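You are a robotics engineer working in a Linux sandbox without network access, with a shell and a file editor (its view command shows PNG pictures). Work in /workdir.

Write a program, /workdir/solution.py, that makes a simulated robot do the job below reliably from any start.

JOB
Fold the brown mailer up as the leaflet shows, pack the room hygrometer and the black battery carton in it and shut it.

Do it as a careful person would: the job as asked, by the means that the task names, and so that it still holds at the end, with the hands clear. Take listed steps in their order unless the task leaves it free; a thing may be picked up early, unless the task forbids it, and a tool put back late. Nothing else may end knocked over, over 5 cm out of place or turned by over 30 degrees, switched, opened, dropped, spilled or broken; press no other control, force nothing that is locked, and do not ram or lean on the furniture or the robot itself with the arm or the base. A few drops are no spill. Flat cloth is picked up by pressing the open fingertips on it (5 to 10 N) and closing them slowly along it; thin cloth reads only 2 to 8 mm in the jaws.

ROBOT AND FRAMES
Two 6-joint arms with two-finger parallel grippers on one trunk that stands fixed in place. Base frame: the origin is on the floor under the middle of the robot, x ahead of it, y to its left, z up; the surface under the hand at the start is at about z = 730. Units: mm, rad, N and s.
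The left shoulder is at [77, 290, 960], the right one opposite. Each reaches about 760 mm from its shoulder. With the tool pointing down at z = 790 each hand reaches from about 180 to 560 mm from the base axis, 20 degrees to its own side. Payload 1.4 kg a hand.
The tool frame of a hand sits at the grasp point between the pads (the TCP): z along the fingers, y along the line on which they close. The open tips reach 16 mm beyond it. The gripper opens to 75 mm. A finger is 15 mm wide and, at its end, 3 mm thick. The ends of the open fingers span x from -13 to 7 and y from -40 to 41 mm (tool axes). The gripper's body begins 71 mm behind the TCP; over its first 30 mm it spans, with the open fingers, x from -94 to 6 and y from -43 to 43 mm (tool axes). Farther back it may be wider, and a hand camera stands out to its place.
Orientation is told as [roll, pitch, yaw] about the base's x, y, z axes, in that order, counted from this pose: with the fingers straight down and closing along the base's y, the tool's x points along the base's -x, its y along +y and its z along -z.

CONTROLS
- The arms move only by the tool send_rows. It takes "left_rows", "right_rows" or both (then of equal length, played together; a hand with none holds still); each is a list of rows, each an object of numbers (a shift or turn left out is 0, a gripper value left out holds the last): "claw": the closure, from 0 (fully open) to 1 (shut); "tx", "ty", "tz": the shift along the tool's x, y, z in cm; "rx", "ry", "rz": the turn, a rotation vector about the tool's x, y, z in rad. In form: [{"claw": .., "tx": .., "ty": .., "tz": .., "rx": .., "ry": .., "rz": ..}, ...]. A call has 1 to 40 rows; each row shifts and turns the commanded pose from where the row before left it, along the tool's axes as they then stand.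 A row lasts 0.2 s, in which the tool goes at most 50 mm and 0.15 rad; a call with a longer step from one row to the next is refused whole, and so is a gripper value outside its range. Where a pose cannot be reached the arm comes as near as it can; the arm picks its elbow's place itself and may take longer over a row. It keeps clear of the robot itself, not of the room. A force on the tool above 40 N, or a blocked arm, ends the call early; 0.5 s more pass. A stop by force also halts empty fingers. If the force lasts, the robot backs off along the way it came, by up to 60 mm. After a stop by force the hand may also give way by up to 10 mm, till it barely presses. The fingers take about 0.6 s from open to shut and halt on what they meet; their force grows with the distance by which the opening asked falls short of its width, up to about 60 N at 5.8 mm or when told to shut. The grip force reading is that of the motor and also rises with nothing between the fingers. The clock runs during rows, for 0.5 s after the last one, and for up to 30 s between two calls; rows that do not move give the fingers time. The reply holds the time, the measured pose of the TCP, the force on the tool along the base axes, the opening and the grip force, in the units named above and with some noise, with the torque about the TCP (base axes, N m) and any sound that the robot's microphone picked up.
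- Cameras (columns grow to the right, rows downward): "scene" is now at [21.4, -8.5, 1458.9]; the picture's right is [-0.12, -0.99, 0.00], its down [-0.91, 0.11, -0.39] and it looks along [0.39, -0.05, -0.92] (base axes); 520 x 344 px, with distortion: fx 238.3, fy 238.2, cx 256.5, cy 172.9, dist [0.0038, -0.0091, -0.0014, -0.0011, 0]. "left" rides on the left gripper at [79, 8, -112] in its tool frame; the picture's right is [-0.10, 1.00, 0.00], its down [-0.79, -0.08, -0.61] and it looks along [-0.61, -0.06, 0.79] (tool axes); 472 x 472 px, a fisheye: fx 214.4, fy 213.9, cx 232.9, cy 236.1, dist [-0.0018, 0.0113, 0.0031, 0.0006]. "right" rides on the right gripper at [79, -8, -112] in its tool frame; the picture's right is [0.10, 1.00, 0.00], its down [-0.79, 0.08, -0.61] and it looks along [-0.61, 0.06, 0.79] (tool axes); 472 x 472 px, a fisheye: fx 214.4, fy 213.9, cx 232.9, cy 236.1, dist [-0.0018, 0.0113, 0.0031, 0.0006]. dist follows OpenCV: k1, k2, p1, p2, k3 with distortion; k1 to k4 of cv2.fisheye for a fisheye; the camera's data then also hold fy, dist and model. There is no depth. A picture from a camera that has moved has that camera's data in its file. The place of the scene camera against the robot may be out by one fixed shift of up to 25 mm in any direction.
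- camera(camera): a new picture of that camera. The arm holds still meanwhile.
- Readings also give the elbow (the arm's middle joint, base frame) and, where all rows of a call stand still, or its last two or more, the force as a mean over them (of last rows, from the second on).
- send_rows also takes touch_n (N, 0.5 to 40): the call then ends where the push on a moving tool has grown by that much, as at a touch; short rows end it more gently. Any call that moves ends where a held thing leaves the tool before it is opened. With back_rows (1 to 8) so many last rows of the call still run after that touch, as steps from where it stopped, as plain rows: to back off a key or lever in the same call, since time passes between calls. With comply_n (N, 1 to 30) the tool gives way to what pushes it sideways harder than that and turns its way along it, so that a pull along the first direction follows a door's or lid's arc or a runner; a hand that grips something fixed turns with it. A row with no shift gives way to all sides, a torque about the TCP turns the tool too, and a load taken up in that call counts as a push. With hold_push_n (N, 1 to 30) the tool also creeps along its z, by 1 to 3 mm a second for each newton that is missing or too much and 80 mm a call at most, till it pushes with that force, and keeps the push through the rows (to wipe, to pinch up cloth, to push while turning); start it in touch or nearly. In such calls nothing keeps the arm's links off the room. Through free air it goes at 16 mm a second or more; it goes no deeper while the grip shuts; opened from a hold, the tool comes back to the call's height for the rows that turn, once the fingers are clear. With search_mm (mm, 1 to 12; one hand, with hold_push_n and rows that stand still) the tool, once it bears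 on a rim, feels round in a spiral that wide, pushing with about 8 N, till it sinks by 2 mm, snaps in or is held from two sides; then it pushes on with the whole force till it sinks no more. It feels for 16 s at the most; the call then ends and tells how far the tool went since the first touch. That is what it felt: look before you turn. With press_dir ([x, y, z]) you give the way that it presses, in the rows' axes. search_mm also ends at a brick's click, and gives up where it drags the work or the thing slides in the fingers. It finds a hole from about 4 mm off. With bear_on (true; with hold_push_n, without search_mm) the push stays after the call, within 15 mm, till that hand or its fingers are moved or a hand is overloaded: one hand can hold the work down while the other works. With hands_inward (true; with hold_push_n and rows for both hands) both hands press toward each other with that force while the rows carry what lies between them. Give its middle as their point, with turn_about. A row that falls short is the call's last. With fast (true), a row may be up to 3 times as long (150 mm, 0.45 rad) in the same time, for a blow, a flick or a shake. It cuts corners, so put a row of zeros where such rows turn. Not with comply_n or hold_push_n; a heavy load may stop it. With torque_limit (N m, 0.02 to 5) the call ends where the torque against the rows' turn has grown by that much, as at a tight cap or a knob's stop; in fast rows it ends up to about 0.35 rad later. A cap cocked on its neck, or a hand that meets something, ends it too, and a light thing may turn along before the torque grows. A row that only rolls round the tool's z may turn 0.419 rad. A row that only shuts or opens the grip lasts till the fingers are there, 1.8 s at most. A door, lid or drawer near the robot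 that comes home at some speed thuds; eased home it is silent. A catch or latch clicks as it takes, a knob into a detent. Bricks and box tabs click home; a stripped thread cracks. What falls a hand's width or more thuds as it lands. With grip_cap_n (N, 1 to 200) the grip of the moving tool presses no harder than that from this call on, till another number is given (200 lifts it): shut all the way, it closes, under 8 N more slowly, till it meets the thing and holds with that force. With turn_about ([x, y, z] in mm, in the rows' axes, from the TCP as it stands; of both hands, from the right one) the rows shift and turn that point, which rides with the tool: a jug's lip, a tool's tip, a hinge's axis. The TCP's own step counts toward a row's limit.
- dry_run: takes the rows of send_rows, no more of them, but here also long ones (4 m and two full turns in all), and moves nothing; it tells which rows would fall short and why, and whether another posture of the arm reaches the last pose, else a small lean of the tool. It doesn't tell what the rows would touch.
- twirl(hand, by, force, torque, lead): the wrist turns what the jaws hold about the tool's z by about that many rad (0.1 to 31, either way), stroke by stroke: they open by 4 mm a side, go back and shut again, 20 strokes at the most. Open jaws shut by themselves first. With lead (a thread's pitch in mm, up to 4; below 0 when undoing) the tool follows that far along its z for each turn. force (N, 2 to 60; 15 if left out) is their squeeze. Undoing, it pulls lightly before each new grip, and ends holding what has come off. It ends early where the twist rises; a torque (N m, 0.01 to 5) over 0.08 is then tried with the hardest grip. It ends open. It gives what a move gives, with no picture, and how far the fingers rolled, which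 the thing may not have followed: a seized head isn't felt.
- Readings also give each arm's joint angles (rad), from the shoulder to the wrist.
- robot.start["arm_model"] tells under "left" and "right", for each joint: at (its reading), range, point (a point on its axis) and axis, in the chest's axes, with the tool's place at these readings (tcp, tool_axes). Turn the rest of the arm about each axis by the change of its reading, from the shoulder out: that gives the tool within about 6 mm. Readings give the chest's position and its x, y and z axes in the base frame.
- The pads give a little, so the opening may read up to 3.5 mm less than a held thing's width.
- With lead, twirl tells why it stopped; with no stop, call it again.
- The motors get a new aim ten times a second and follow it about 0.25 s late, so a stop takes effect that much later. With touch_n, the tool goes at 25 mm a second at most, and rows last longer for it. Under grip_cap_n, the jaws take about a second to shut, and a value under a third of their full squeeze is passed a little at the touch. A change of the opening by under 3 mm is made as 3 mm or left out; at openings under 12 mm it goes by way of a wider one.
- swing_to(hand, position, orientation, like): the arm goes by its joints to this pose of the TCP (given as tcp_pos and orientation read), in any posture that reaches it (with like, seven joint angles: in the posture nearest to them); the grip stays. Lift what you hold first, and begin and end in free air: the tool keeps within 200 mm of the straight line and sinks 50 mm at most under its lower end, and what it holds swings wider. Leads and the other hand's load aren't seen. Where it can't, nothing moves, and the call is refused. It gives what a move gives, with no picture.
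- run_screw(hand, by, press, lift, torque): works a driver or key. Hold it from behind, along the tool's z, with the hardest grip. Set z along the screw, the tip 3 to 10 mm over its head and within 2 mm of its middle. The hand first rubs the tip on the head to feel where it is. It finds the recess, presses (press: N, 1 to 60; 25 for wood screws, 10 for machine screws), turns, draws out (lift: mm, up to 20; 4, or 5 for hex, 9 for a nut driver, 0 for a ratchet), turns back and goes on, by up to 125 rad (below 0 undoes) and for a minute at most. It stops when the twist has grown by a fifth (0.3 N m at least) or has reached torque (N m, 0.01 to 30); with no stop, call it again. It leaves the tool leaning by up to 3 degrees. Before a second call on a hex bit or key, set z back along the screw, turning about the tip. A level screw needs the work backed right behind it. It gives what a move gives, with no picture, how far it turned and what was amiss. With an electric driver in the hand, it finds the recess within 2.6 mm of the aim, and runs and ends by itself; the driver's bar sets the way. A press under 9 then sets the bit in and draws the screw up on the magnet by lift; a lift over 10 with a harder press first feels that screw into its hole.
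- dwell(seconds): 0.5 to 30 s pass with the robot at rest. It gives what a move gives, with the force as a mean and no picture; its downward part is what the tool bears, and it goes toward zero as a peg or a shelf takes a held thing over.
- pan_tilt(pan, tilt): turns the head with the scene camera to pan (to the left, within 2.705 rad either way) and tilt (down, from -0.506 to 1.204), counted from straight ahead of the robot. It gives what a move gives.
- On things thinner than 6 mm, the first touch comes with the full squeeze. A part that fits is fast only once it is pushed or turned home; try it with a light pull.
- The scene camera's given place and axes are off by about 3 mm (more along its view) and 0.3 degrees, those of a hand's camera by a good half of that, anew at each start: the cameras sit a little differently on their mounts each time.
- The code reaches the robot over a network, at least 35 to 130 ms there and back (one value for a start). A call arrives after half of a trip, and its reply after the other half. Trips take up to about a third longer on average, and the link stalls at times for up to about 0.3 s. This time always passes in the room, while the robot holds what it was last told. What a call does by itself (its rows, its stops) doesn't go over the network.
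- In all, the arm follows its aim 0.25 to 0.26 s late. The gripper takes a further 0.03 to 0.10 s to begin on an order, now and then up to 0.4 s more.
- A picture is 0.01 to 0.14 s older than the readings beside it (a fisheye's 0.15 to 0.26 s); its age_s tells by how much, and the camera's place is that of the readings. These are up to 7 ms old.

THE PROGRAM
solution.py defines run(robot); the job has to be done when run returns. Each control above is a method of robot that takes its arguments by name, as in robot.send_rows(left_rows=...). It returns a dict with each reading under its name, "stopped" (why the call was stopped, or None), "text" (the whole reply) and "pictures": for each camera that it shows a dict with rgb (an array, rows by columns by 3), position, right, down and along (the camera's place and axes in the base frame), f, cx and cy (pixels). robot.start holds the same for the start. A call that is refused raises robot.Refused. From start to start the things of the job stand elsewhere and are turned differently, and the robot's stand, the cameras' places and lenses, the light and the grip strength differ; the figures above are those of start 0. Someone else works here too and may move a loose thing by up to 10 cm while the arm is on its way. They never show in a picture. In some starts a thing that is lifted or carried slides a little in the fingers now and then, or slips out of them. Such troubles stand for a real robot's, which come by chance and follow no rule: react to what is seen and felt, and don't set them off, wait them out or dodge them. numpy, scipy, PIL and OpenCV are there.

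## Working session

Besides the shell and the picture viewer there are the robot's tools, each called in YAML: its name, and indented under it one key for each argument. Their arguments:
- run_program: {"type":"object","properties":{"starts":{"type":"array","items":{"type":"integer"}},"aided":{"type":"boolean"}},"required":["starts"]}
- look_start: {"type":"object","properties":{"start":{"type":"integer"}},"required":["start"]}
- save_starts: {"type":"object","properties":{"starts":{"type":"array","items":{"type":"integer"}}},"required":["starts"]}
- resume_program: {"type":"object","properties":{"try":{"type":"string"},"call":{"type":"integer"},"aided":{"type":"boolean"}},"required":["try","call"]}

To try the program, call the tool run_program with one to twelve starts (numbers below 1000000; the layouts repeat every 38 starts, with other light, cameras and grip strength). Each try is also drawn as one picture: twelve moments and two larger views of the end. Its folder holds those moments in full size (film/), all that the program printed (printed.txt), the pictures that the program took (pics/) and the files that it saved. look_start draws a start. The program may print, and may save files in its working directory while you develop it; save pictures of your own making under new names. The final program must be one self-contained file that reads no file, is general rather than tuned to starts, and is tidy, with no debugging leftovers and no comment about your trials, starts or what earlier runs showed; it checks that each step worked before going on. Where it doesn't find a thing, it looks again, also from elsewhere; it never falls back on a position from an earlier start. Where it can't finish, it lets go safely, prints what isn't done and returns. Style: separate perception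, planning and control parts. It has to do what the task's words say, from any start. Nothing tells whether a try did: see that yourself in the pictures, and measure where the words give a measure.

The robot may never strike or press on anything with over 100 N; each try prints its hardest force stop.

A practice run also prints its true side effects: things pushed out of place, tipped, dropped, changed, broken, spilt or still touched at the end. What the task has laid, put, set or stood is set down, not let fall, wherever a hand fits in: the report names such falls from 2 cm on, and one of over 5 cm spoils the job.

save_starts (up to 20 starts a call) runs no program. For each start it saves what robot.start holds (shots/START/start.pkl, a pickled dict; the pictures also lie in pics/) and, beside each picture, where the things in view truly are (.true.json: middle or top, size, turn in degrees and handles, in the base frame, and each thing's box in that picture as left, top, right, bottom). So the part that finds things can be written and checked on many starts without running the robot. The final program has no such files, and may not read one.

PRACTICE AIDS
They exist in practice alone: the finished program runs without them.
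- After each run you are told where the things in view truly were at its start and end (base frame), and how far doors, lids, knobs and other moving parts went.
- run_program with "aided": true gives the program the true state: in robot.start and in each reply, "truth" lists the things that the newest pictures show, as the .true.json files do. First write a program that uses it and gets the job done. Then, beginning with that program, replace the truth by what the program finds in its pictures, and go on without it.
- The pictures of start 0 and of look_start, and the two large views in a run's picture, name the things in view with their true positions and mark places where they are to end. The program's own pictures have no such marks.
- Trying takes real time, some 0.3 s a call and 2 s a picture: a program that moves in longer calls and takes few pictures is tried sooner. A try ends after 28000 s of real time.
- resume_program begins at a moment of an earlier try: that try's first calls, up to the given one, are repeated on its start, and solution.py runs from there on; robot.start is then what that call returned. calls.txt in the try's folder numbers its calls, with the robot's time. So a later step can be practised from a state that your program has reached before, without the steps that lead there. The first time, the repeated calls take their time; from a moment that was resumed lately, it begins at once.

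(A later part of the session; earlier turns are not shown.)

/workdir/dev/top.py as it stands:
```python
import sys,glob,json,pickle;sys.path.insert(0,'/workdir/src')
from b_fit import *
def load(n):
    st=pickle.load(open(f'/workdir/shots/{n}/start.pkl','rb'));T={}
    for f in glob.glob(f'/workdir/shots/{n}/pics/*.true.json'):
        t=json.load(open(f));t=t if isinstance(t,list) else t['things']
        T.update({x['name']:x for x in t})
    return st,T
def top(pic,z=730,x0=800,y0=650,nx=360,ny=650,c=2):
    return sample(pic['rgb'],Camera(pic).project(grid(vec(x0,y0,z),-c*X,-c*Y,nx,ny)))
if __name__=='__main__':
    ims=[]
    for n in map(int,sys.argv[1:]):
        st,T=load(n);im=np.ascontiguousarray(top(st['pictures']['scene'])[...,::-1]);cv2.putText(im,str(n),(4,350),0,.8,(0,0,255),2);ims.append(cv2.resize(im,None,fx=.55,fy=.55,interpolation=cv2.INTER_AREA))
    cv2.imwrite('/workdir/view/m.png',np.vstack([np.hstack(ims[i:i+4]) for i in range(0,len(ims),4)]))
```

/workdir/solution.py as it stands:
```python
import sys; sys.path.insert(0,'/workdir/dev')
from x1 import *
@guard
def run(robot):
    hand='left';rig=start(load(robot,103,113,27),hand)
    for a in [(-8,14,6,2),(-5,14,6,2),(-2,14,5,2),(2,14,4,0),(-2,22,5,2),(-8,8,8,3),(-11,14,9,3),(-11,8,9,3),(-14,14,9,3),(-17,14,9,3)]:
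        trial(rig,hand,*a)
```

```bash
cd /workdir && sed -n 330,600p src/f_steps.py
```

```text
    arm.bias = bias
    rig.move(hand, Key(rig.where(hand)[0], force=-8 * UP))
    let_go(rig, holder)
    rig.belief.expect(3, F=EARS_DOWN - 1, B=EARS_DOWN - 1)
    look_along(rig, holder, [{}, {"B": 70}, {"B": 48}, {"F": 80}])
    front, back = rig.belief.folds["F"], rig.belief.folds["B"]
    if min(front, back) < 85 or abs(front - back) > 5:
        raise Trouble("the walls slipped in the grip")
    return rig.height(hand) + EAR_LEVER * ((front + back) / 2 - UPRIGHT)


def set_height(rig, hand, height):
    """Brings the hand that clamps the ears to a height, against their spring."""
    rig.move(hand, Key(rig.where(hand)[0] + (height - rig.height(hand)) * UP, force=-5 * UP), rest=2)
    for _ in range(5):
        miss = height - rig.height(hand)
        if abs(miss) > 0.8:
            rig.move(hand, Key(rig.aim(hand)[0] + miss * UP), rest=2)


def roll_wall(rig, hand):
    """Rolls a side wall over the ears while the other hand holds the box down."""
    holder = OTHER[hand]
    reach_under(rig, hand, 215, -8, roll_key(hand, 0).axes)
    level = Key(*rig.aim(holder), rig.force(holder))
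    rig.move(holder, tilted(rig, holder, -3, 10))
    for angles in ((20, 40, 60), (80, 100, 120), (140, 155, 170), (185, 200), (215, 230), (245, 260)):
        rig.move(hand, *(roll_key(hand, angle) for angle in angles))
        rig.belief.expect(5, **rolled_folds(hand, angles[-1]))
    rig.move(holder, level)


def seat_wall(rig, hand, clamp_height=None):
    """Squeezes the rolled wall flat and presses it down until its tabs click into the bottom.
    It only goes down while the front and the back wall stand upright."""
    clicks = rig.clicks
    rig.move(hand, Key(at(hand, 100, -8, 18), wall_grip(hand).axes, NO_FORCE, 28, TIP, rows=2))
    for change in (0, -1.5, 1.5, 0):
        if clamp_height:
            set_height(rig, OTHER[hand], clamp_height + change)
        for _ in range(4):
            rig.move(hand, Key(force=NO_FORCE), Key(gap=22, rows=2), wall_grip(hand, z=18), Key(gap=0, rows=4), rest=3, grip_cap_n=200)
            if rig.gap(hand) < 10.5:
                break
        rig.move(hand, Key(rig.where(hand)[0]), rest=3, grip_cap_n=7)
        if rig.squeeze(hand) > 20:
            rig.move(hand, Key(gap=14, rows=2), Key(gap=0), rest=5, grip_cap_n=9)
        for force in (8, 14, 19):
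            if rig.clicks == clicks:
                rig.move(hand, Key(force=-force * UP), rest=3)
        if rig.clicks > clicks:
            rig.belief.expect(3, **{hand[0] + "o": 90, hand[0] + "t": 82, hand[0] + "i": 98})
            return
    raise Trouble(f"the {hand} wall did not click in")


def hold_wall(rig, hand):
    key = wall_grip(hand)
    rig.approach(hand, hover(key.p - 95 * key.axes[:, 2], key.axes))
    rig.trim(hand, Key(key.p, gap=36), Key(gap=0, rows=3), rest=3, grip_cap_n=200)
    grip(rig, hand, 5, 12)
    rig.move(hand, Key(force=-8 * UP))


def leave_wall(rig, hand):
    rig.move(hand, Key(force=NO_FORCE), Key(gap=40, rows=4), wall_grip(hand, z=110), Key(gap=OPEN), rest=2, grip_cap_n=200)
    rig.belief.disturb(3, 1)
    rig.see(hand)


def spot_item(rig, name, item, near=None, picture=None):
    """Looks for an item with a camera, on the whole table or near a spot (x, y, yaw)."""
    height, picture = item.size[2], picture or rig.picture(name)
    if near is None:
        corner, cell, shape = (*WHOLE_TABLE[0][:2], height), *WHOLE_TABLE[1:]
    else:
        corner, cell, shape = (*(near[:2] - 150), height), 2, (150, 150)
    top = rig.top_view(name, picture, corner, cell, shape)
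    spot = item.find(top, range(-180, 180, 10))
    return spot if spot is None else item.find(top, spot[2] + np.arange(-8, 9, 2))


def find_item(rig, item):
    """Looks for an item from the head, then from the hands over the box and the table."""
    for pan in (0, 0.3, -0.3):
        rig.robot.pan_tilt(pan=pan, tilt=1.1)
        spot = spot_item(rig, "scene", item)
        if spot is not None:
            return spot
    for y in (rig.belief.place[1], 230, -230, 400, -400):
        hand = "left" if y > 0 else "right"
        overlook(rig, hand, 300, y)
        spot = spot_item(rig, hand, item, vec(400, y, 0))
        rig.park(hand)
        if spot is not None:
            return spot
    raise Trouble(f"the {item.name} was not found")


def in_box_frame(belief, spot):
    return vec(*(belief.axes.T @ (vec(*spot[:2], TABLE_Z) - belief.origin))[:2], spot[2] - belief.place[2])


def pick(rig, hand, item, spot):
    """Picks an item up from a spot on the table. Returns the hand's outward lean."""
    target = in_box_frame(rig.belief, spot)
    spin, out, width = grasp_choice(rig.belief, hand, item, target)

    def above(height):
        return hover(vec(*target[:2], height), grasp_axes(hand, target[2] + spin, out))

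    for height in (90, 40, 40, 40):
        rig.move(hand, above(height))
        rig.trim(hand)
        seen = spot_item(rig, hand, item, spot)
        if seen is None or norm((seen - spot)[:2]) > 30 or abs(wrapped(seen[2] - spot[2])) > 30:
            raise Trouble(f"the {item.name} is not where it was")
        spot, target = seen, in_box_frame(rig.belief, seen)
        if height < 50 and norm((rig.where(hand)[0] - target)[:2]) < 7:
            break
    rig.move(hand, above(30), Key(above(2).p, pace=10), Key(force=-4 * UP), rest=2)
    floor = vec(*target[:2], rig.where(hand)[0][2])
    if floor[2] > 12:
        raise Trouble(f"a finger came down on the {item.name}")
    rig.move(hand, Key(floor + 2 * UP, force=NO_FORCE))
    rig.move(hand, Key(gap=0), rest=6, grip_cap_n=12)
    rig.laden = hand
    rig.move(hand, Key(floor + 35 * UP, pace=10), carrying=True)
    if abs(rig.gap(hand) - width) > 6:
        raise Trouble(f"the {item.name} was missed")
    return out


def put_in(rig, hand, item, out):
    """Carries the held item low over the table, lifts it over the side wall and sets it down."""
    above, p = set_down_key(hand, out, 84, item.size[1]), rig.aim(hand)[0]
    p = p + rig.belief.axes.T @ X * max(0, 320 - (rig.belief.origin + rig.belief.axes @ p)[0])
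    rig.move(hand, Key(p), Key(p, above.axes, swing=True), Key(at(hand, 200, above.p[1], 35)),
             Key(at(hand, 175, above.p[1], 84)), carrying=True)
    rig.look(hand)
    rig.trim(hand, above, carrying=True)
    set_down(rig, hand, above.p)
    rig.move(hand, above, Key(gap=OPEN), grip_cap_n=200)


def set_down(rig, hand, above):
    """Lowers the held item till it stands, then loosens the jaws."""
    floor = above * vec(1, 1, 0)
    rig.move(hand, Key(floor + 20 * UP), Key(floor + 4 * UP, pace=8), Key(force=-4 * UP), rest=2, carrying=True)
    rig.move(hand, Key(rig.where(hand)[0], force=NO_FORCE), Key(gap=rig.gap(hand) + 12, rows=3), rest=2)
    rig.laden = None


def nudge(rig, hand, item, spot):
    """Slides an item that lies in the box away from the walls, under the shut fingertips."""
    start = vec(*np.clip(spot[:2], (-80, -42), (80, 42)), CARD + item.size[2])
    way, axes = set_down_key(hand, 0, 0, item.size[1]).p - vec(*spot[:2], 0), sided(hand, 90, 5)
    rig.approach(hand, Key(start + 75 * UP), hover(at(hand, 220, -10, 110), axes))
    rig.trim(hand, Key(gap=0, rows=3), Key(start + 8 * UP), Key(start, pace=4), Key(force=-4 * UP),
             Key(start + way, force=2 * unit(way) - 4 * UP, pace=5), rest=3)
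    rig.move(hand, Key(force=NO_FORCE), Key(start + way + 75 * UP), Key(gap=OPEN))


def hold_lid(rig, hand):
    key = lid_grip(hand, rig.belief.folds)
    rig.approach(hand, hover(key.p - 105 * key.axes[:, 2], key.axes))
    rig.trim(hand, lid_grip(hand, rig.belief.folds), Key(gap=0, rows=4), rest=2, grip_cap_n=200)
    grip(rig, hand)
    rig.move(hand, Key(force=-10 * UP))


def fold_wing(rig, hand):
    """Folds a wing right onto the lid, which the other hand holds; it springs back to square.
    The fingertip aims a little ahead of where it has got to, and pushes the harder the more it lags."""
    name, start = hand[0] + "w", wing_key(hand, rig.belief.folds, -25)
    rig.approach(hand, hover(start.p - 70 * start.axes[:, 2], start.axes))
    folds, angle, force = rig.belief.folds, -10, 3.0
    rig.trim(hand, Key(gap=0, rows=3), wing_key(hand, folds, -25))
    for _ in range(24):
        goal = min(angle + 22, 180)
        rig.move(hand, wing_key(hand, folds, goal, force))
        angle = wing_angle(hand, folds, rig.where(hand)[0])
        force = np.clip(force + 0.08 * (goal - angle), 0, 13)
        if angle > 165:
            rig.move(hand, wing_key(hand, folds, 180, 6), rest=2)
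            break
    rig.move(hand, *(wing_key(hand, folds, back) for back in (140, 115, 90, 65) if back < angle), Key(at(hand, 150, 10, 210)),
             Key(gap=OPEN, rows=2))
    rig.belief.disturb(4, 2)
    rig.belief.expect(4, **{name: 94, "L": folds["L"] + 1})
    if rig.see(hand, [{}, {name: 75}]).support(name) < 0.3:
        rig.belief.expect(8, **{name: 50})
    return rig.belief.folds[name]


def hold_wing(rig, hand):
    """Holds the box and its lid by a wing."""
    rig.approach(hand, wing_hover(hand, rig.belief.folds), wing_hover(hand, rig.belief.folds, 110))
    rig.trim(hand, Key(wing_grip(hand, rig.belief.folds).p, gap=40), Key(gap=0, rows=4), rest=2, grip_cap_n=200)
    grip(rig, hand)
    rig.move(hand, Key(force=-8 * UP))
    rig.belief.expect(3, **{hand[0] + "w": 91})
    rig.belief.disturb(3, 2)


def leave_wing(rig, hand):
    folds = rig.belief.folds
    rig.move(hand, Key(force=NO_FORCE), Key(gap=50, rows=4), Key(wing_hover(hand, folds).p), Key(wing_hover(hand, folds, 150).p))
    rig.park(hand)


def lid_angle(belief):
    return belief.folds["L"] + belief.folds["B"] - 90


def crease_tuck(rig, hand):
    """Takes the tuck flap by its faces and bends it forward, while the other hand holds the box."""
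    def key(tuck, gap=0.0):
        return crease_key(hand, lid_angle(rig.belief), tuck, gap)

    first = rig.belief.folds["T"]
    start = key(first, OPEN)
    rig.approach(hand, hover(start.p - 45 * start.axes[:, 2], start.axes, start.tip))
    rig.trim(hand, key(first, 40), key(first, 20), key(first, 10), key(first), rest=3, grip_cap_n=200)
    grip(rig, hand)
    keys = [key(tuck) for tuck in range(int(first) + 6, 96, 6) if rig.reaches(hand, key(tuck))]
    rig.move(hand, *keys, rest=3)
    rig.move(hand, *keys[:5:-1])
    let_go(rig, hand)
    rig.belief.expect(8, T=42)


def wedge_tuck(rig, hand):
    """Presses the tuck flap under with one fingertip till the other finger backs the lid."""
    def landing(height):
        key = wedge_key(hand, lid_angle(rig.belief), rig.belief.folds["T"], 0, OPEN)
        return hover(key.p + height * UP, key.axes, key.tip)

    rig.approach(hand, landing(30), Key(rig.aim(hand)[0] + 45 * UP))
    lid, first = lid_angle(rig.belief), rig.belief.folds["T"]
    rig.trim(hand, Key(landing(0).p, pace=10))
    for share in (0.1, 0.2, 0.35, 0.5, 0.65, 0.8, 0.9, 1):
        tuck = first + share * (120 - first)
        rig.follow(hand, wedge_key(hand, lid, tuck, -12 * share, np.interp(tuck, (70, 120), (30, 0)),
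                                   np.interp(share, (0, 0.3), (0, 3))))
    rig.follow(hand, wedge_key(hand, lid, 120, -12, 0, 3), rest=3)
    rig.belief.expect(5, L=lid, T=117)


def close_lid(rig, hand):
    """Swings the wedged lid down till the tuck flap is behind the front wall, then presses it home."""
    rig.arms[hand].bias *= 0.4
    rig.move(hand, *(wedge_key(hand, lid, 120, lid - 26, 0, 2) for lid in (13, 20, 27, 34, 41, 48, 55, 62, 68, 74)), rest=2)
    axes, gap = rig.aim(hand)[1], rig.gap(hand)
    p = rig.aim(hand, finger(axes, gap, UP))[0]
    rig.move(hand, *(Key(p, about(X, lean) @ sided(hand, 90, 25), -3 * UP, gap + wider, finger(axes, gap + wider, UP), rows=2)
                     for lean, wider in ((42, 0), (35, 0), (28, 3), (21, 7), (14, 14), (8, 24))))
    rig.move(hand, Key(p * vec(1, 1, 0) - 4 * Y + 68 * UP, force=-5 * UP, pace=5), rest=2)
    rig.move(hand, Key(force=-12 * UP), rest=3)
    height = rig.where(hand)[0][2]
    rig.move(hand, Key(force=NO_FORCE), Key(vec(p[0], p[1], 150), gap=OPEN), rest=3)
    if height > 82:
        raise Trouble("the lid does not go down")
    rig.belief.disturb(10, 3)
    rig.belief.expect(5, T=90)
    return measure(rig, hand, "L", 90, 75, 55, 35)
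```

```bash
cd /workdir && cat src/g_job.py && cat src/c_find.py && cat src/dev.py
```

```text
from f_steps import *

# ============================================================================================
# The job: its stages, their checks and the way back from trouble
# ============================================================================================


class Job:
    def __init__(self, rig):
        self.rig, self.done = rig, []
        self.first_hand, self.wall_hand = "left", None

    @property
    def folds(self):
        return self.rig.belief.folds

    def better_place(self, needs, slack=5.0):
        """Where the box should go for the next step; None if it lies well enough."""
        table, belief = self.rig.table(), self.rig.belief
        cost, place = needs.best_place(table, belief)
        near = norm((place - belief.place)[:2]) < 10 and abs(wrapped(place[2] - belief.place[2])) < 3.5
        return None if near or needs.cost_here(table, belief) < cost + slack else place

    def shift(self, needs, *holders):
        for _ in range(3):
            place = self.better_place(needs)
            if place is None:
                return
            if len(holders) == 1:
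                self.rig.park(OTHER[holders[0]])
            carry(self.rig, holders, place)

    def lay_out(self, hand, slack=5.0):
        """Drags the blank to where this hand can work on the front wall."""
        for _ in range(8):
            place = self.better_place(pinch_needs(hand), slack)
            if place is None:
                break
            drag(self.rig, *next_drag(self.rig.belief, self.rig.table(), place))
        self.rig.park(OTHER[hand])

    def survey(self):
        rig = self.rig
        rig.park(*SIDE)
        for tilt in (1.1, 0.95, 1.2):
            rig.robot.pan_tilt(pan=0, tilt=tilt)
            rig.overview = rig.picture("scene")
            guesses = blank_guesses(rig.top_view("scene", rig.overview, *WHOLE_TABLE))
            rig.belief.move_to(guesses[0], 25, 4)
            if rig.look("scene", picture=rig.overview, places=guesses):
                spots = {item: spot_item(rig, "scene", item, picture=rig.overview) for item in (HYGROMETER, CARTON)}
                rig.first_seen = placed(BLANK, rig.belief.place), [item.corners(spot) for item, spot in spots.items() if spot is not None]
                return
        raise Trouble("the mailer was not found")

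    def raise_front(self):
        rig = self.rig
        costs = {hand: pinch_needs(hand).best_place(rig.table(), rig.belief)[0] for hand in SIDE}
        hand = self.first_hand = min(costs, key=costs.get)
        for _ in range(6):
            self.lay_out(hand)
            if pinch_front(rig, hand) > 55:
                return
        raise Trouble("the front wall does not stay up")

    def set_front(self):
        if self.folds["F"] < 55:
            self.raise_front()
        for least in (77, 75, 72):
            self.lay_out(self.first_hand, 25)
            if press_front(self.rig, self.first_hand) > least:
                return
        raise Trouble("the front wall does not stay up")

    def fold_ears(self, hand, last):
        rig, holder = self.rig, OTHER[hand]
        rig.park(hand)
        hold_front(rig, holder)
        self.shift(ear_needs(hand), holder)
        for name, fold in (("fe", fold_front_ear), ("be", fold_back_ear)):
            if not any(self.folds[hand[0] + name] > 78 or fold(rig, hand) > 78 for _ in range(3)):
                raise Trouble("an ear does not stay folded")
        self.shift(raise_needs() if last else ear_needs(holder), holder)
        leave_front(rig, holder)

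    def first_ears(self):
        self.fold_ears(OTHER[self.first_hand], False)

    def second_ears(self):
        self.fold_ears(self.first_hand, True)

    def first_wall(self):
        rig, hand = self.rig, OTHER[self.first_hand]
        rig.park(OTHER[hand])
        hold_back_ear(rig, hand)
        turn_back(rig, hand)
        while self.folds["B"] < self.folds["F"] - 3:
            hand = OTHER[hand]
            hold_back_ear(rig, hand)
            self.shift(roll_needs(), hand, OTHER[hand])
            let_go(rig, OTHER[hand])
            turn_back(rig, hand)
        clamp_height = clamp_ears(rig, OTHER[hand])
        roll_wall(rig, hand)
        seat_wall(rig, hand, clamp_height)
        self.wall_hand = hand
        leave_wall(rig, hand)
        let_go(rig, OTHER[hand], 100)

    def second_wall(self):
        rig, hand = self.rig, OTHER[self.wall_hand]
        hold_wall(rig, self.wall_hand)
        self.shift(roll_needs(), self.wall_hand)
        roll_wall(rig, hand)
        seat_wall(rig, hand)
        leave_wall(rig, hand)
        self.shift(shut_needs(), self.wall_hand)
        leave_wall(rig, self.wall_hand)

    def pack(self, item):
        rig = self.rig
        for _ in range(5):
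            rig.park(*SIDE)
            rig.search()
            spot = find_item(rig, item)
            target = in_box_frame(rig.belief, spot)
            hand = "left" if target[0] < 0 else "right"
            if lies_inside(item, target):
                return
            if abs(target[0]) < HALF_LENGTH and abs(target[1]) < HALF_WIDTH:
                nudge(rig, hand, item, target)
            else:
                put_in(rig, hand, item, pick(rig, hand, item, spot))
        raise Trouble(f"the {item.name} does not lie in the box")

    def pack_hygrometer(self):
        self.pack(HYGROMETER)

    def pack_carton(self):
        self.pack(CARTON)

    def fold_wings(self):
        rig = self.rig
        rig.park(*SIDE)
        for hand in ("right", "left"):
            hold_lid(rig, OTHER[hand])
            if not any(self.folds[hand[0] + "w"] > 80 or fold_wing(rig, hand) > 80 for _ in range(3)):
                raise Trouble("a wing does not stay folded")
            let_go(rig, OTHER[hand], 80)
            rig.park("left")

    def shut(self):
        rig = self.rig
        hold_wing(rig, "left")
        crease_tuck(rig, "right")
        wedge_tuck(rig, "right")
        leave_wing(rig, "left")
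        if close_lid(rig, "right") < 79:
            raise Trouble("the lid does not stay shut")
        rig.park(*SIDE)

    STAGES = [
        (survey, "finding the mailer", []),
        (raise_front, "raising the front wall", ["F"]),
        (set_front, "setting the front wall upright", ["F"]),
        (first_ears, "folding the ears of one side", ["F", "lfe", "lbe", "rfe", "rbe"]),
        (second_ears, "folding the ears of the other side", ["F", "lfe", "lbe", "rfe", "rbe"]),
        (first_wall, "rolling one side wall", ["B", "lo", "ro"]),
        (second_wall, "rolling the other side wall", ["lo", "ro"]),
        (pack_hygrometer, "packing the hygrometer", ["L"]),
        (pack_carton, "packing the battery carton", ["L"]),
        (fold_wings, "folding the lid's wings", ["L", "lw", "rw"]),
        (shut, "shutting the lid", ["L", "T"]),
    ]

    def attempt(self, stage, title, unsure):
        """Runs a stage; after trouble the hands draw back and it starts again from what is then seen."""
        for again in range(4):
            try:
                if again and unsure:
                    take_stock(self.rig, unsure)
                stage(self)
                return True
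            except (Trouble, self.rig.robot.Refused) as trouble:
                self.report(f"Trouble in {title}: {trouble}")
            for hand in sorted(SIDE, key=lambda hand: self.rig.gap(hand) < 12 and self.rig.squeeze(hand) > 20):
                withdraw(self.rig, hand)
        return False

    report = staticmethod(print)

    def run(self):
        for stage, title, unsure in self.STAGES:
            if title not in self.done:
                if not self.attempt(stage, title, unsure):
                    break
                self.done.append(title)
        undone = [title for _, title, _ in self.STAGES if title not in self.done]
        self.report("Not done: " + "; ".join(undone) if undone else "The mailer is folded, packed and shut.")


def run(robot):
    Job(Rig(robot)).run()
from b_fit import *

# ============================================================================================
# Perception: finding the blank, the items and the free table in a view from above
# ============================================================================================


WHOLE_TABLE = (100, -640, 2), 4, (190, 330)


class TopView:
    """A picture laid onto a level plane above the table, rows along x and columns along y. Its layers
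    are the warmth, the greenness and the lightness of each cell, counted from the table's."""

    def __init__(self, camera, rgb, corner, cell, shape):
        self.corner, self.cell, self.eye = vec(*corner), cell, camera.position
        pixels = camera.project(grid(self.corner, cell * X, cell * Y, *shape))
        logs = np.log(sample(cv2.GaussianBlur(rgb.astype(np.float32), (0, 0), 0.6), pixels) + 4)
        red, green, blue = logs.transpose(2, 0, 1)
        layers = np.dstack([red - blue, green - (red + blue) / 2, logs.mean(2)])
        lit = layers[layers[..., 2] >= np.percentile(layers[..., 2], 50)]
        self.layers = layers - np.median(lit[lit[:, 0] >= np.percentile(lit[:, 0], 40)], axis=0)

    def place(self, row, column):
        return self.corner[:2] + self.cell * vec(row, column)

    def cells(self, points):
        return (points - self.corner[:2]) / self.cell

    def bare(self):
        """Cells that have the colour of wood or card."""
        warmth, green, light = cv2.GaussianBlur(self.layers, (0, 0), 0.7).transpose(2, 0, 1)
        return (np.abs(warmth - 0.08) < 0.28) & (np.abs(green) < 0.12) & (light > -0.9)


def paint(image, outline, colour, cell):
    """Fills an outline, given in mm from the image's middle."""
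    corners = np.round((np.array(outline)[:, ::-1] / cell + len(image) // 2) * 16).astype(np.int32)
    return cv2.fillPoly(image, [corners], colour, cv2.LINE_AA, 4)


def flat_turn(angle):
    return about(UP, angle)[:2, :2]


def placed(points, place):
    return points @ flat_turn(place[2]).T + place[:2]


def blank_guesses(top, count=4):
    """Likely poses (x, y, yaw) of the flat blank: it is darker than the table, its creases more so."""
    bare = cv2.erode(top.bare().astype(np.float32), np.ones((3, 3)))
    light = top.layers[..., 2]
    local = cv2.GaussianBlur(light * bare, (0, 0), 10 / top.cell) / (cv2.GaussianBlur(bare, (0, 0), 10 / top.cell) + 1e-3)
    detail, size, found = np.tanh((light - local) / 0.04) * bare, 2 * int(350 / top.cell) + 1, []
    for yaw in range(-180, 180, 3):
        drawing = np.zeros((size, size), np.uint8)
        for _, outline in PANELS.values():
            paint(drawing, np.array(outline) @ flat_turn(yaw).T, 200, top.cell)
        for name in FOLDS:
            outline = PANELS[name][1]
            paint(drawing, np.array([outline[0], outline[-1]]) @ flat_turn(yaw).T, 255, top.cell)
        shade = -drawing.astype(np.float32)
        kernel = cv2.GaussianBlur(shade, (0, 0), 2.5 / top.cell) - cv2.GaussianBlur(shade, (0, 0), 10 / top.cell)
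        match = cv2.filter2D(detail, -1, kernel, borderType=cv2.BORDER_CONSTANT)
        found.append((match.max(), *top.place(*np.unravel_index(match.argmax(), match.shape)), yaw))
    guesses = []
    for _, x, y, yaw in sorted(found, reverse=True):
        if all(np.hypot(x - a, y - b) > 30 or abs(wrapped(yaw - c)) > 10 for a, b, c in guesses):
            guesses.append((x, y, yaw))
    return guesses[:count]


class Item:
    """A thing to pack: its size, its colour and the printed patch on its face, as top view layers."""

    WEIGHTS = np.float32([1, 2.5, 0.35])

    def __init__(self, name, size, colour, patch, patch_colour):
        self.name, self.size, self.colour, self.patch, self.patch_colour = name, size, colour, patch, patch_colour

    def corners(self, spot):
        return placed(np.array([(-0.5, -0.5), (0.5, -0.5), (0.5, 0.5), (-0.5, 0.5)]) * self.size[:2], spot)

    def drawing(self, yaw, skew, cell):
        """The item from above; skew is how far its foot seems to lie from its top."""
        def corners(half, low, high):
            return np.array([(-half, low), (half, low), (half, high), (-half, high)]) @ flat_turn(yaw).T

        def cover(outline):
            return paint(np.zeros((size, size), np.uint8), outline, 255, cell)[..., None] / np.float32(255)

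        size, (width, length, _) = 2 * int(62 / cell) + 1, self.size
        face = corners(width / 2 - cell / 2, cell / 2 - length / 2, length / 2 - cell / 2)
        whole = cv2.convexHull(np.float32([*face, *(face + skew)]))[:, 0]
        image = cover(whole) * np.float32(self.colour)
        image += cover(corners(*self.patch)) * (np.float32(self.patch_colour) - np.float32(self.colour))
        return cv2.GaussianBlur(image * self.WEIGHTS, (0, 0), 2 / cell)

    def shows_print(self, top, spot):
        """Whether the patch's hue differs from the rest of the face as it should."""
        def hue(along):
            points = placed(np.array([(a, b) for a in range(-16, 17, 4) for b in along]), spot)
            return np.median(sample(np.float32(top.layers[..., :2]), top.cells(points)[None, :, ::-1])[0], axis=0)

        _, low, high = self.patch
        wanted = (vec(*self.patch_colour) - self.colour)[:2]
        return (hue(range(low + 3, high - 2, 3)) - hue(range(3 - self.size[1] // 2, low - 2, 3))) @ wanted > 0.2 * wanted @ wanted

    def find(self, top, yaws):
        """The best match (x, y, yaw) in a top view at the height of the item's face, or None."""
        middle = top.place(*(vec(*top.layers.shape[:2]) / 2))
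        skew = (top.eye[:2] - middle) * self.size[2] / top.eye[2]
        image = np.clip(top.layers, (-0.5, -0.2, -1), (0.7, 0.2, 0.4)).astype(np.float32) * self.WEIGHTS
        size = len(self.drawing(0, skew, top.cell))
        window = cv2.getStructuringElement(cv2.MORPH_ELLIPSE, (size, size)).astype(np.float32)
        window /= window.sum()
        variance = (cv2.filter2D(image**2, -1, window) - cv2.filter2D(image, -1, window) ** 2).sum(2)
        matches = []
        for yaw in yaws:
            drawing = self.drawing(yaw, skew, top.cell)
            drawing -= (drawing * window[..., None]).sum((0, 1))
            kernel = drawing * window[..., None] / np.sqrt((drawing**2 * window[..., None]).sum())
            match = sum(cv2.filter2D(image[..., k], -1, kernel[..., k]) for k in range(3)) / np.sqrt(variance + 0.004)
            matches.append((match.max(), *top.place(*np.unravel_index(match.argmax(), match.shape)), yaw))
        spots = [vec(*spot) for score, *spot in sorted(matches, reverse=True) if score > 0.45]
        return next((spot for spot in spots if self.shows_print(top, spot)), None)


HYGROMETER = Item("room hygrometer", (54, 78, 20), (-0.42, -0.07, 0.2), (21, -12, 33), (-0.42, 0.06, -0.1))
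CARTON = Item("black battery carton", (52, 60, 17), (-0.45, -0.08, -0.8), (25, 13, 29), (0.6, 0.04, -0.25))


class Table:
    """The table's front edge, and how far each spot lies from anything that stands on the table.
    What covers much of the view from above counts as tall."""

    def __init__(self, top, outline, items):
        self.top = top
        bare = cv2.morphologyEx(top.bare().astype(np.uint8), cv2.MORPH_CLOSE, np.ones((2, 2)))
        labels = cv2.connectedComponents(cv2.morphologyEx(bare, cv2.MORPH_OPEN, np.ones((3, 3))))[1]
        free = np.uint8(labels == 1 + np.bincount(labels.ravel(), minlength=2)[1:].argmax())
        middle = free[:, free.shape[1] // 3:-free.shape[1] // 3]
        first = int((middle.mean(1) > 0.5).argmax())
        self.edge = min(top.place(first, 0)[0], outline[:, 0].min() + 15)
        free[:first + 4] = 1
        tall = cv2.morphologyEx(1 - free, cv2.MORPH_OPEN, np.ones((int(85 / top.cell),) * 2))
        tall[:first + int(200 / top.cell)] = 0
        for corners in items:
            cv2.fillPoly(free, [np.int32(np.round(top.cells(corners)[:, ::-1]))], 0)
        inside, outside, aloof = (top.cell * cv2.distanceTransform(mask, cv2.DIST_L2, 5) for mask in (free, 1 - free, 1 - tall))
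        self.distances = {False: inside - outside, True: aloof}

    def room(self, points, tall=False):
        distance = self.distances[tall]
        cells = np.clip(np.round(self.top.cells(points)).astype(int), 0, np.array(distance.shape) - 1)
        return distance[cells[..., 0], cells[..., 1]]
"""development hooks: logging against the truth, marks, offline check"""
import os,sys,glob,pickle,traceback,time
from g_job import *
import g_job,f_steps,e_control,b_fit
sys.path.insert(0,'/workdir/dev');import coll
OFF=bool(os.environ.get('OFF'))
K=Key
np.set_printoptions(precision=1,suppress=True,linewidth=200)
SHORT={'front wall':'F','back wall':'B','lid':'L','tuck flap':'T'}
for a,b in (('left','l'),('right','r')):
    SHORT.update({a+' front ear':b+'fe',a+' back ear':b+'be',a+' outer wall':b+'o',a+' wall top':b+'t',a+' inner wall':b+'i',a+' lid wing':b+'w'})
KNOWN='time_s,left_tcp_pos,left_orientation,left_force,left_mean force,left_wrist_torque,left_finger_gap,left_finger_force,left_joint angles,left_elbow,chest position,chest axes'.split(',')+['head pan, tilt']
def f3(v): return ','.join(str(int(round(x))) for x in v)
def say(*a): print(*a) if OFF else print(*a,file=open('log.txt','a'))
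def site():
    fr=[f for f in traceback.extract_stack() if os.path.basename(f.filename) in('f_steps.py','g_job.py','solution.py','x.py')]
    return f'{fr[-1].name[:11]}:{fr[-1].lineno}' if fr else ''
def draw(view,x,scale=2):
    folds=folds_of(x);ev=Evidence(view,x,folds,2);cam=view.placed(x);R,t=panel_frames(folds)
    im=cv2.resize(view.rgb[...,::-1],None,fx=scale,fy=scale,interpolation=cv2.INTER_CUBIC)
    for i,f,rr in zip(ev.strokes,ev.flat,ev.likeness):
        uv=(cam.project(np.array([f-STROKE_HALF[i]*.4,f+STROKE_HALF[i]*.4])@R[STROKE_PANEL[i]].T+t[STROKE_PANEL[i]])+.5)*scale-.5;v=rr[3:6].max()
        cv2.line(im,*(tuple(np.round(a*16).astype(int)) for a in uv),(255,0,0) if v==UNSEEN else (0,200,0) if v>.4 else (0,0,255),1,cv2.LINE_AA,4)
    return im
def hand_points(gap):
    P=[];L=[]
    for z in (-71,-86,-101,-130,-160):
        for a in np.arange(16)*np.pi/8:
            c,n=np.cos(a),np.sin(a);m=max(abs(c),abs(n))**(.6 if z>-110 else 0);P.append((-44+(50 if z>-110 else 38)*c/m,(43 if z>-110 else 38)*n/m,z));L.append('body')
    for x in np.linspace(-85,0,5):
        for y in (-25,0,25): P.append((x,y,-71));L.append('body')
    for t in np.linspace(0,1,7): P.append((-10+t*95,0,-150+t*30));L.append('cam')
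    for d in np.array(np.meshgrid(*[(-13,13)]*3)).reshape(3,-1).T: P.append(vec(88,0,-120)+d);L.append('cam')
    for z in (16,0,-20,-32,-45,-58):
        for x in np.linspace(6,max(-5+(z-16)*1.0,-85),5):
            for sg in(-1,1):
                for th in (0,min(3+.23*(16-z),44-gap/2) ): P.append((x,sg*(gap/2+th),z));L.append('fin')
    return np.array(P,float),np.array(L)
OUT={n:np.array(PANELS[n][1],np.float32) for n in NAMES}
def clearance(p,R,gap,folds,fingers):
    P,L=hand_points(gap)
    if not fingers: P,L=P[L!='fin'],L[L!='fin']
    W=p+P@R.T;T,S=panel_frames(folds);best=(W[:,2].min(),L[W[:,2].argmin()],'table')
    for k,n in enumerate(NAMES):
        loc=(W-S[k])@T[k]
        for i in np.flatnonzero(np.abs(loc[:,2])<12):
            d=np.hypot(max(0,-cv2.pointPolygonTest(OUT[n],(float(loc[i,0]),float(loc[i,1])),True)),loc[i,2])-1.4
            if d<best[0]: best=(d,L[i],n)
    return best
def arm_clearance(rig,hand,q,folds):
    P=chain(hand,q)[2];shift=rig.belief.true_pose(hand,q)[0]-chain(hand,q)[0];C=np.r_[np.linspace(P[2],P[3],8),np.linspace(P[3],P[4],3)]+shift
    W=(C-rig.belief.origin)@rig.belief.axes;T,S=panel_frames(folds);best=(99,'','')
    for k,n in enumerate(NAMES):
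        loc=(W-S[k])@T[k]
        for i in np.flatnonzero(np.abs(loc[:,2])<70):
            best=min(best,(np.hypot(max(0,-cv2.pointPolygonTest(OUT[n],(float(loc[i,0]),float(loc[i,1])),True)),loc[i,2])-40,'arm',n))
    return best
class Proxy:
    """counts calls and keeps the truth"""
    def __init__(s,robot,rig): s.robot,s.rig,s.start,s.Refused=robot,rig,robot.start,getattr(robot,'Refused',Exception)
    def __getattr__(s,name):
        def call(**kw):
            s.rig.n+=1;r=getattr(s.robot,name)(**kw);s.rig.truth(r);return r
        return call
FITS=[]
_init=Fit.__init__
def _spy(self,view,*a): _init(self,view,*a);FITS.append((self,view))
Fit.__init__=_spy
class Sure:
    def support(s,*n): return 1
class Dev(Rig):
    def __init__(s,robot):
        s.n=0;s.ang={};s.things={};s.shown={};s.tb=None;s.at='';s.hands=[];s.clear=vec(99,99,99);s.truth(robot.start);Rig.__init__(s,Proxy(robot,s))
    def truth(s,r):
        got=r.get('truth') or []
        for t in got:
            s.things[t['name']]=t
            if t['name']=='brown mailer': s.tb=t
            elif 'now' in t and t['name'].startswith('brown'): s.ang[SHORT[t['name'][13:]]]=t['now']
        names={SHORT.get(t['name'][13:]):t for t in got if 'now' in t}
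        for e,w in (('fe','F'),('be','B')):
            for k in ('l'+e,'r'+e):
                if w not in names and k in names and abs(names[k]['now']-90)<12 and 'axis' in names[k]: s.ang[w]=round(deg(np.arctan2(abs(names[k]['axis'][2]),np.hypot(*names[k]['axis'][:2]))),1)
    def state(s):
        if not s.tb: return ''
        b=s.belief.axes.T@(np.array(s.tb['centre'])-s.belief.origin);new={k:round(v) for k,v in s.ang.items()}
        o=f" box{f3(b)},y{wrapped(s.tb['yaw']-deg(s.belief.mean[2])):.0f}"+(f",t{s.tb['tilt']} " if s.tb['tilt'] else ' ')+' '.join(f'{k}={v}' for k,v in sorted(new.items()) if abs(v-s.shown.get(k,0))>1)
        s.shown.update({k:v for k,v in new.items() if abs(v-s.shown.get(k,0))>1})
        for name,t in s.things.items():
            if not name.startswith(('brown','goal')) and 'centre' in t:
                c=np.array([*t['centre'],t.get('yaw',0)],float);old=s.shown.setdefault(name,c)
                if norm(c[:3]-old[:3])>4 or abs(wrapped(c[3]-old[3]))>4:
                    s.shown[name]=c;o+=f" [{name[-6:]} {f3(s.belief.axes.T@(c[:3]-s.belief.origin))},y{wrapped(c[3]-s.belief.place[2]):.0f}"+(f",t{t['tilt']}]" if t.get('tilt') else ']')
        return o
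    def play(s,keys,**kw):
        s.clear=vec(999,999,999);s.pan=(99,'','');lead=Arm.lead;swing=any(k[-1].swing for k in keys.values())
        def spy(arm,*a):
            o=lead(arm,*a);qc={h:A.loaded+A.drift*joint_play(chain(h,A.wanted)[2]) for h,A in s.arms.items()}
            s.clear=np.minimum(s.clear,[trunk_gap(arm.hand,*chain(arm.hand,qc[arm.hand])[:2])[0],coll.darm(qc['left'],qc['right']),100*joint_margin(qc[arm.hand])])
            if OFF and os.environ.get('PC'): s.pan=min(s.pan,clearance(*s.in_box(arm.hand,a[0],np.zeros(3)),arm.gap,s.belief.folds,swing),arm_clearance(s,arm.hand,a[0],s.belief.folds))
            return o
        Arm.lead=spy
        try: Rig.play(s,keys,**kw)
        finally: Arm.lead=lead
    def send(s,rows,options):
        if OFF:
            s.n+=1;s.clicks+=1
            for h,A in s.arms.items(): A.q=A.wanted;s.reply[h+'_finger_gap']=max(A.gap,3)
            if min(s.clear*vec(1,1,2))<float(os.environ.get('CL',5)): say(site(),'clear',f3(s.clear),*(f3(s.where(h)[0]) for h in rows))
            if s.pan[0]<float(os.environ.get('PC',6)): say(site(),'PANEL',round(s.pan[0]),*s.pan[1:],*(f3(s.where(h)[0]) for h in rows))
            return
        s.hands=list(rows);s.at=site();return Rig.send(s,rows,options)
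    def read(s,r):
        Rig.read(s,r);o=f'{s.n} {s.at}'
        with open('joints.pkl','ab') as f:
            for h in s.hands: A=s.arms[h];pickle.dump((s.n,s.at,h,A.wanted,A.loaded,A.drift,A.q,A.force,r[h+'_force'],solve_joints(h,*A.command)),f)
        note=[l[:400 if "reach" in l else 60] for l in r['text'].split('\n') if not (l.split(':')[0].replace('right','left') in KNOWN or 'joints allow' in l or 'stops so far' in l)]
        for h in s.hands:
            (p,R),(p1,R1)=s.where(h),s.aim(h);a=deg(rotvec_of(R@R1.T))
            o+=f" {h[0]} {f3(p)} e{f3(p-p1)}"+(f" r{f3(a)}" if norm(a)>3 else '')+f" F{f3(s.belief.axes.T@r[h+'_force'])} g{r[h+'_finger_gap']:.0f}"+(f"/{r[h+'_finger_force']:.0f}" if r[h+'_finger_force']>2 else '')
        say(o+s.state(),f'CLEAR {f3(s.clear)}' if min(s.clear)<3 else '',note or '')
    def picture(s,name):
        if OFF: return s.robot.start['pictures'][name]
        picture=Rig.picture(s,name)
        pickle.dump(dict(name=name,pic=picture,at=site(),reply={k:v for k,v in s.reply.items() if k!='pictures'},belief=s.belief,arms=s.arms,ang=s.ang,tb=s.tb,things=s.things),open(f'pic{s.n:03d}{name[0]}.pkl','wb'));return picture
    def look(s,name,guesses=({},),picture=None,places=None):
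        if OFF:
            if places: s.belief.mean[:3]=*s.tb['centre'][:2],rad(s.tb['yaw'])
            return Sure()
        sd=np.sqrt(np.diag(s.belief.covariance))[s.belief.FOLD];FITS.clear();t=time.process_time();ok=Rig.look(s,name,guesses,picture,places);f=s.belief.folds
        fit,view=max(FITS,key=lambda p:p[0].score())
        say(f"{s.n} LOOK {name[0]} q{fit.quality:.2f}{'' if ok else ' BAD'} c{fit.cost:.0f} n{len(fit.found)}"+(f" s{f3([p[0].score() for p in FITS[:5]])}" if len(FITS)>1 else '')+(f" tip {f3(s.where(name)[0])}" if name in SIDE else f' at {f3(s.belief.place)}')+s.state(),*(f'{k}~{f[k]:.0f}({s.ang.get(k,0):.0f})'+(f'/{fit.support(k):.1f}' if d>4.5 or k[1:]=='w' else '') for k,d in zip(FOLDS,sd) if d>3.9 or abs(f[k]-s.ang.get(k,f[k]))>4+3*(k[-1]=='e')))
        cv2.imwrite(f'fit{s.n:03d}{name[0]}.jpg',draw(view,fit.x))
        return ok
def mark(job,tag):
    rig=job.rig
    if OFF: return say('==',tag,f3(rig.belief.place)) if os.environ.get('V') else None
    robot,reply=rig.robot,rig.reply;rig.robot=None;rig.reply={k:v for k,v in reply.items() if k!='pictures'}
    pickle.dump(job,open(f'state{rig.n}.pkl','wb'));rig.robot,rig.reply=robot,reply;say('== mark',rig.n,tag,f3(rig.belief.place),f"t{reply['time_s']:.0f}")
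JOB=[]
def done_until(job,name): job.done=[t for _,t,_ in Job.STAGES[:[f.__name__ for f,_,_ in Job.STAGES].index(name)]]
def report(text):
    e=sys.exc_info()[1];say('!!',text[:200],[f'{f.name}:{f.lineno}' for f in traceback.extract_tb(e.__traceback__)[1:] if 'dev.py' not in f.filename][:4] if e else '')
Job.report=staticmethod(report)
def load(robot,run,n,start=None):
    job=pickle.load(open(glob.glob(f'/workdir/runs/{run:03d}_start{"*" if start is None else start}/state{n}.pkl')[0],'rb'));job.rig.robot=Proxy(robot,job.rig);JOB[:]=[job]
    if not hasattr(job.rig,'first_seen'): job.rig.first_seen=placed(BLANK,job.rig.first_place),[]
    return job
def new(robot):
    job=Job(Dev(robot));JOB[:]=[job];return job
def marked(f,name):
    def g(*a,**k):
        mark(JOB[0],name);return f(*a,**k)
    g.__name__=name;return g
Job.STAGES=[(marked(f,f.__name__),t,u) for f,t,u in Job.STAGES]
for name in 'pinch_front press_front wedge_tuck clamp_ears roll_wall seat_wall crease_tuck close_lid fold_wing put_in'.split(): setattr(g_job,name,marked(getattr(g_job,name),'  '+name))
PACKED=set()
_spot=f_steps.spot_item
def spot(rig,name,item,near=None,picture=None):
    t=rig.things.get(item.name)
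    if OFF: return vec(*t['centre'][:2],t['yaw']) if item.name not in PACKED else vec(*(rig.belief.origin+rig.belief.axes@vec(0,-7,0))[:2],rig.belief.place[2]+90)
    p=_spot(rig,name,item,near,picture)
    say(f"{rig.n} SPOT {name[0]} {item.name[-6:]}",*(['none'] if p is None else [f3(p),f"off {f3(p[:2]-t['centre'][:2])},y{wrapped(p[2]-t['yaw'],180):.0f}" if t else '']));return p
f_steps.spot_item=g_job.spot_item=spot
_best=Needs.best_place
def best(self,table,belief):
    cost,place=_best(self,table,belief)
    if not OFF or os.environ.get('V') or cost>25: say(f'   {site()} place {f3(place)} cost {self.table_cost(table,place):.0f}+{self.reach_cost(belief,place):.0f} here {f3(belief.place)} {self.table_cost(table,belief.place):.0f}+{self.reach_cost(belief,belief.place):.0f} edge {table.edge:.0f}')
    return cost,place
Needs.best_place=best
def guard(f):
    def run(robot):
        try: f(robot);say('END',JOB[0].rig.n,' '.join(f'{k}={v:.0f}' for k,v in JOB[0].rig.ang.items()))
        except Exception as e: say('EXC',repr(e)[:200],[f'{f.name}:{f.lineno}' for f in traceback.extract_tb(e.__traceback__)[1:] if 'dev.py' not in f.filename])
    return run
```

```bash
cd /workdir && cat dev/off.py dev/full.py dev/build.py && (V=1 PC=8 CL=8 timeout 500 python3 dev/off.py 27 2>&1 | cut -c1-160 | tail -70)
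```

```text
import os,sys;os.environ['OFF']='1';sys.path.insert(0,'/workdir/src')
from dev import *
from top import load as shot
class Fake:
    Refused=KeyError
    def __init__(s,n):
        s.start,T=shot(n);s.start['truth']=list(T.values())
        for f in sorted(glob.glob("/workdir/runs/*_start*/pic003s.pkl")):
            if int(f.split('_start')[1].split('/')[0])%38==n: s.start['pictures']['scene']=pickle.load(open(f,'rb'))['pic']
    def pan_tilt(s,**k): return {}
f_steps.grip=g_job.grip=lambda *a,**k:None
Dev.torque=lambda s,h:np.zeros(3)
_pick=f_steps.pick
def pick(rig,*a):
    g=Dev.gap;Dev.gap=lambda s,h:53
    try: return _pick(rig,*a)
    finally: Dev.gap=g;PACKED.add(a[1].name)
g_job.pick=pick
_seat=g_job.seat_wall
for n in map(int,sys.argv[1:]):
    say('#',n);PACKED.clear();t=time.time()
    guard(lambda r:new(r).run())(Fake(n))
import sys; sys.path.insert(0,'/workdir/src')
from dev import *
@guard
def run(robot):
    new(robot).run()
import re,sys
parts=[open(f'/workdir/src/{n}.py').read() for n in 'a_geometry b_fit c_find d_plan e_control f_steps g_job'.split()]
text='\n\n'.join(re.sub(r'^from [a-g]_\w+ import \*\n+','',p,flags=re.M).strip('\n')+'\n' for p in parts)
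open(sys.argv[1] if len(sys.argv)>1 else '/workdir/solution.py','w').write(text)
print(len(text.split('\n')),'lines')
# 27
== survey 0,0,0
== raise_front 376,4,-113
   raise_front:58 place 350,40,-105 cost 0+1 here 376,4,-113 26+195 edge 184
   raise_front:58 place 400,-20,-115 cost 0+0 here 376,4,-113 26+22 edge 184
   better_plac:20 place 400,-20,-115 cost 0+0 here 376,4,-113 26+22 edge 184
   better_plac:20 place 400,-20,-115 cost 0+0 here 400,-20,-115 0+0 edge 184
==   pinch_front 400,-20,-115
   better_plac:20 place 400,-20,-115 cost 0+0 here 400,-20,-115 0+0 edge 184
==   pinch_front 400,-20,-115
== set_front 400,-20,-115
   better_plac:20 place 400,-20,-115 cost 0+0 here 400,-20,-115 0+0 edge 184
==   press_front 400,-20,-115
== first_ears 400,-20,-115
   better_plac:20 place 350,0,-90 cost 0+0 here 400,-20,-115 43+408 edge 184
   better_plac:20 place 350,0,-90 cost 0+0 here 350,0,-90 0+0 edge 184
   better_plac:20 place 350,0,-90 cost 0+0 here 350,0,-90 0+0 edge 184
== second_ears 350,0,-90
   better_plac:20 place 350,0,-90 cost 0+0 here 350,0,-90 0+0 edge 184
   better_plac:20 place 350,0,-90 cost 0+0 here 350,0,-90 0+0 edge 184
== first_wall 350,0,-90
   better_plac:20 place 350,0,-90 cost 0+0 here 350,0,-90 0+0 edge 184
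==   clamp_ears 350,0,-90
clamp_ears:325 PANEL 8 body lw -105,1,5
clamp_ears:331 PANEL 8 body lw -105,1,5
let_go:35 clear -3,79,62 101,-23,76
look_along:306 clear 0,91,52 160,-20,120
==   roll_wall 350,0,-90
reach_under:233 PANEL 8 body lw -106,1,5
reach_under:235 PANEL 8 body lw -105,1,5
roll_wall:355 PANEL 8 body lw -105,1,5
roll_wall:357 PANEL 7 body rw 55,-8,76
roll_wall:357 PANEL 7 body rw 56,-8,49
roll_wall:359 PANEL 8 body lw -105,1,5
==   seat_wall 350,0,-90
set_height:343 PANEL 8 body lw -105,1,8
set_height:347 PANEL 8 body lw -105,1,10
set_height:347 PANEL 7 body lw -105,1,13
set_height:347 PANEL 7 body lw -105,1,15
set_height:347 PANEL 7 body lw -105,1,18
set_height:347 PANEL 7 body lw -105,1,21
let_go:35 PANEL 7 body lw -105,-36,113
== second_wall 350,0,-90
   better_plac:20 place 350,0,-90 cost 0+0 here 350,0,-90 0+0 edge 184
==   roll_wall 350,0,-90
roll_wall:357 PANEL 7 body lw -55,-8,76
roll_wall:357 PANEL 7 body lw -56,-8,49
==   seat_wall 350,0,-90
   better_plac:20 place 380,0,-90 cost 0+0 here 350,0,-90 0+34 edge 184
carry:132 PANEL -1 body L 105,22,14
   better_plac:20 place 380,0,-90 cost 0+0 here 380,0,-90 0+0 edge 184
== pack_hygrometer 380,0,-90
==   put_in 380,0,-90
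== pack_carton 380,0,-90
==   put_in 380,0,-90
== fold_wings 380,0,-90
==   fold_wing 380,0,-90
==   fold_wing 380,0,-90
== shut 380,0,-90
==   crease_tuck 380,0,-90
==   wedge_tuck 380,0,-90
wedge_tuck:573 PANEL 6 body T 0,26,173
wedge_tuck:575 PANEL 6 body T 0,26,173
leave_wing:537 clear 26,47,1 -247,-9,132
==   close_lid 380,0,-90
!! The mailer is folded, packed and shut. 
END 239 ro=0 rt=0 rfe=-0 ri=0 rbe=0 F=0 B=-0 lfe=-0 rw=0 lo=0 L=0 lt=0
```

```bash
cd /workdir && cp -r src src_bak_2005 && cp dev/full.py solution.py
```

```text
(no output)
```

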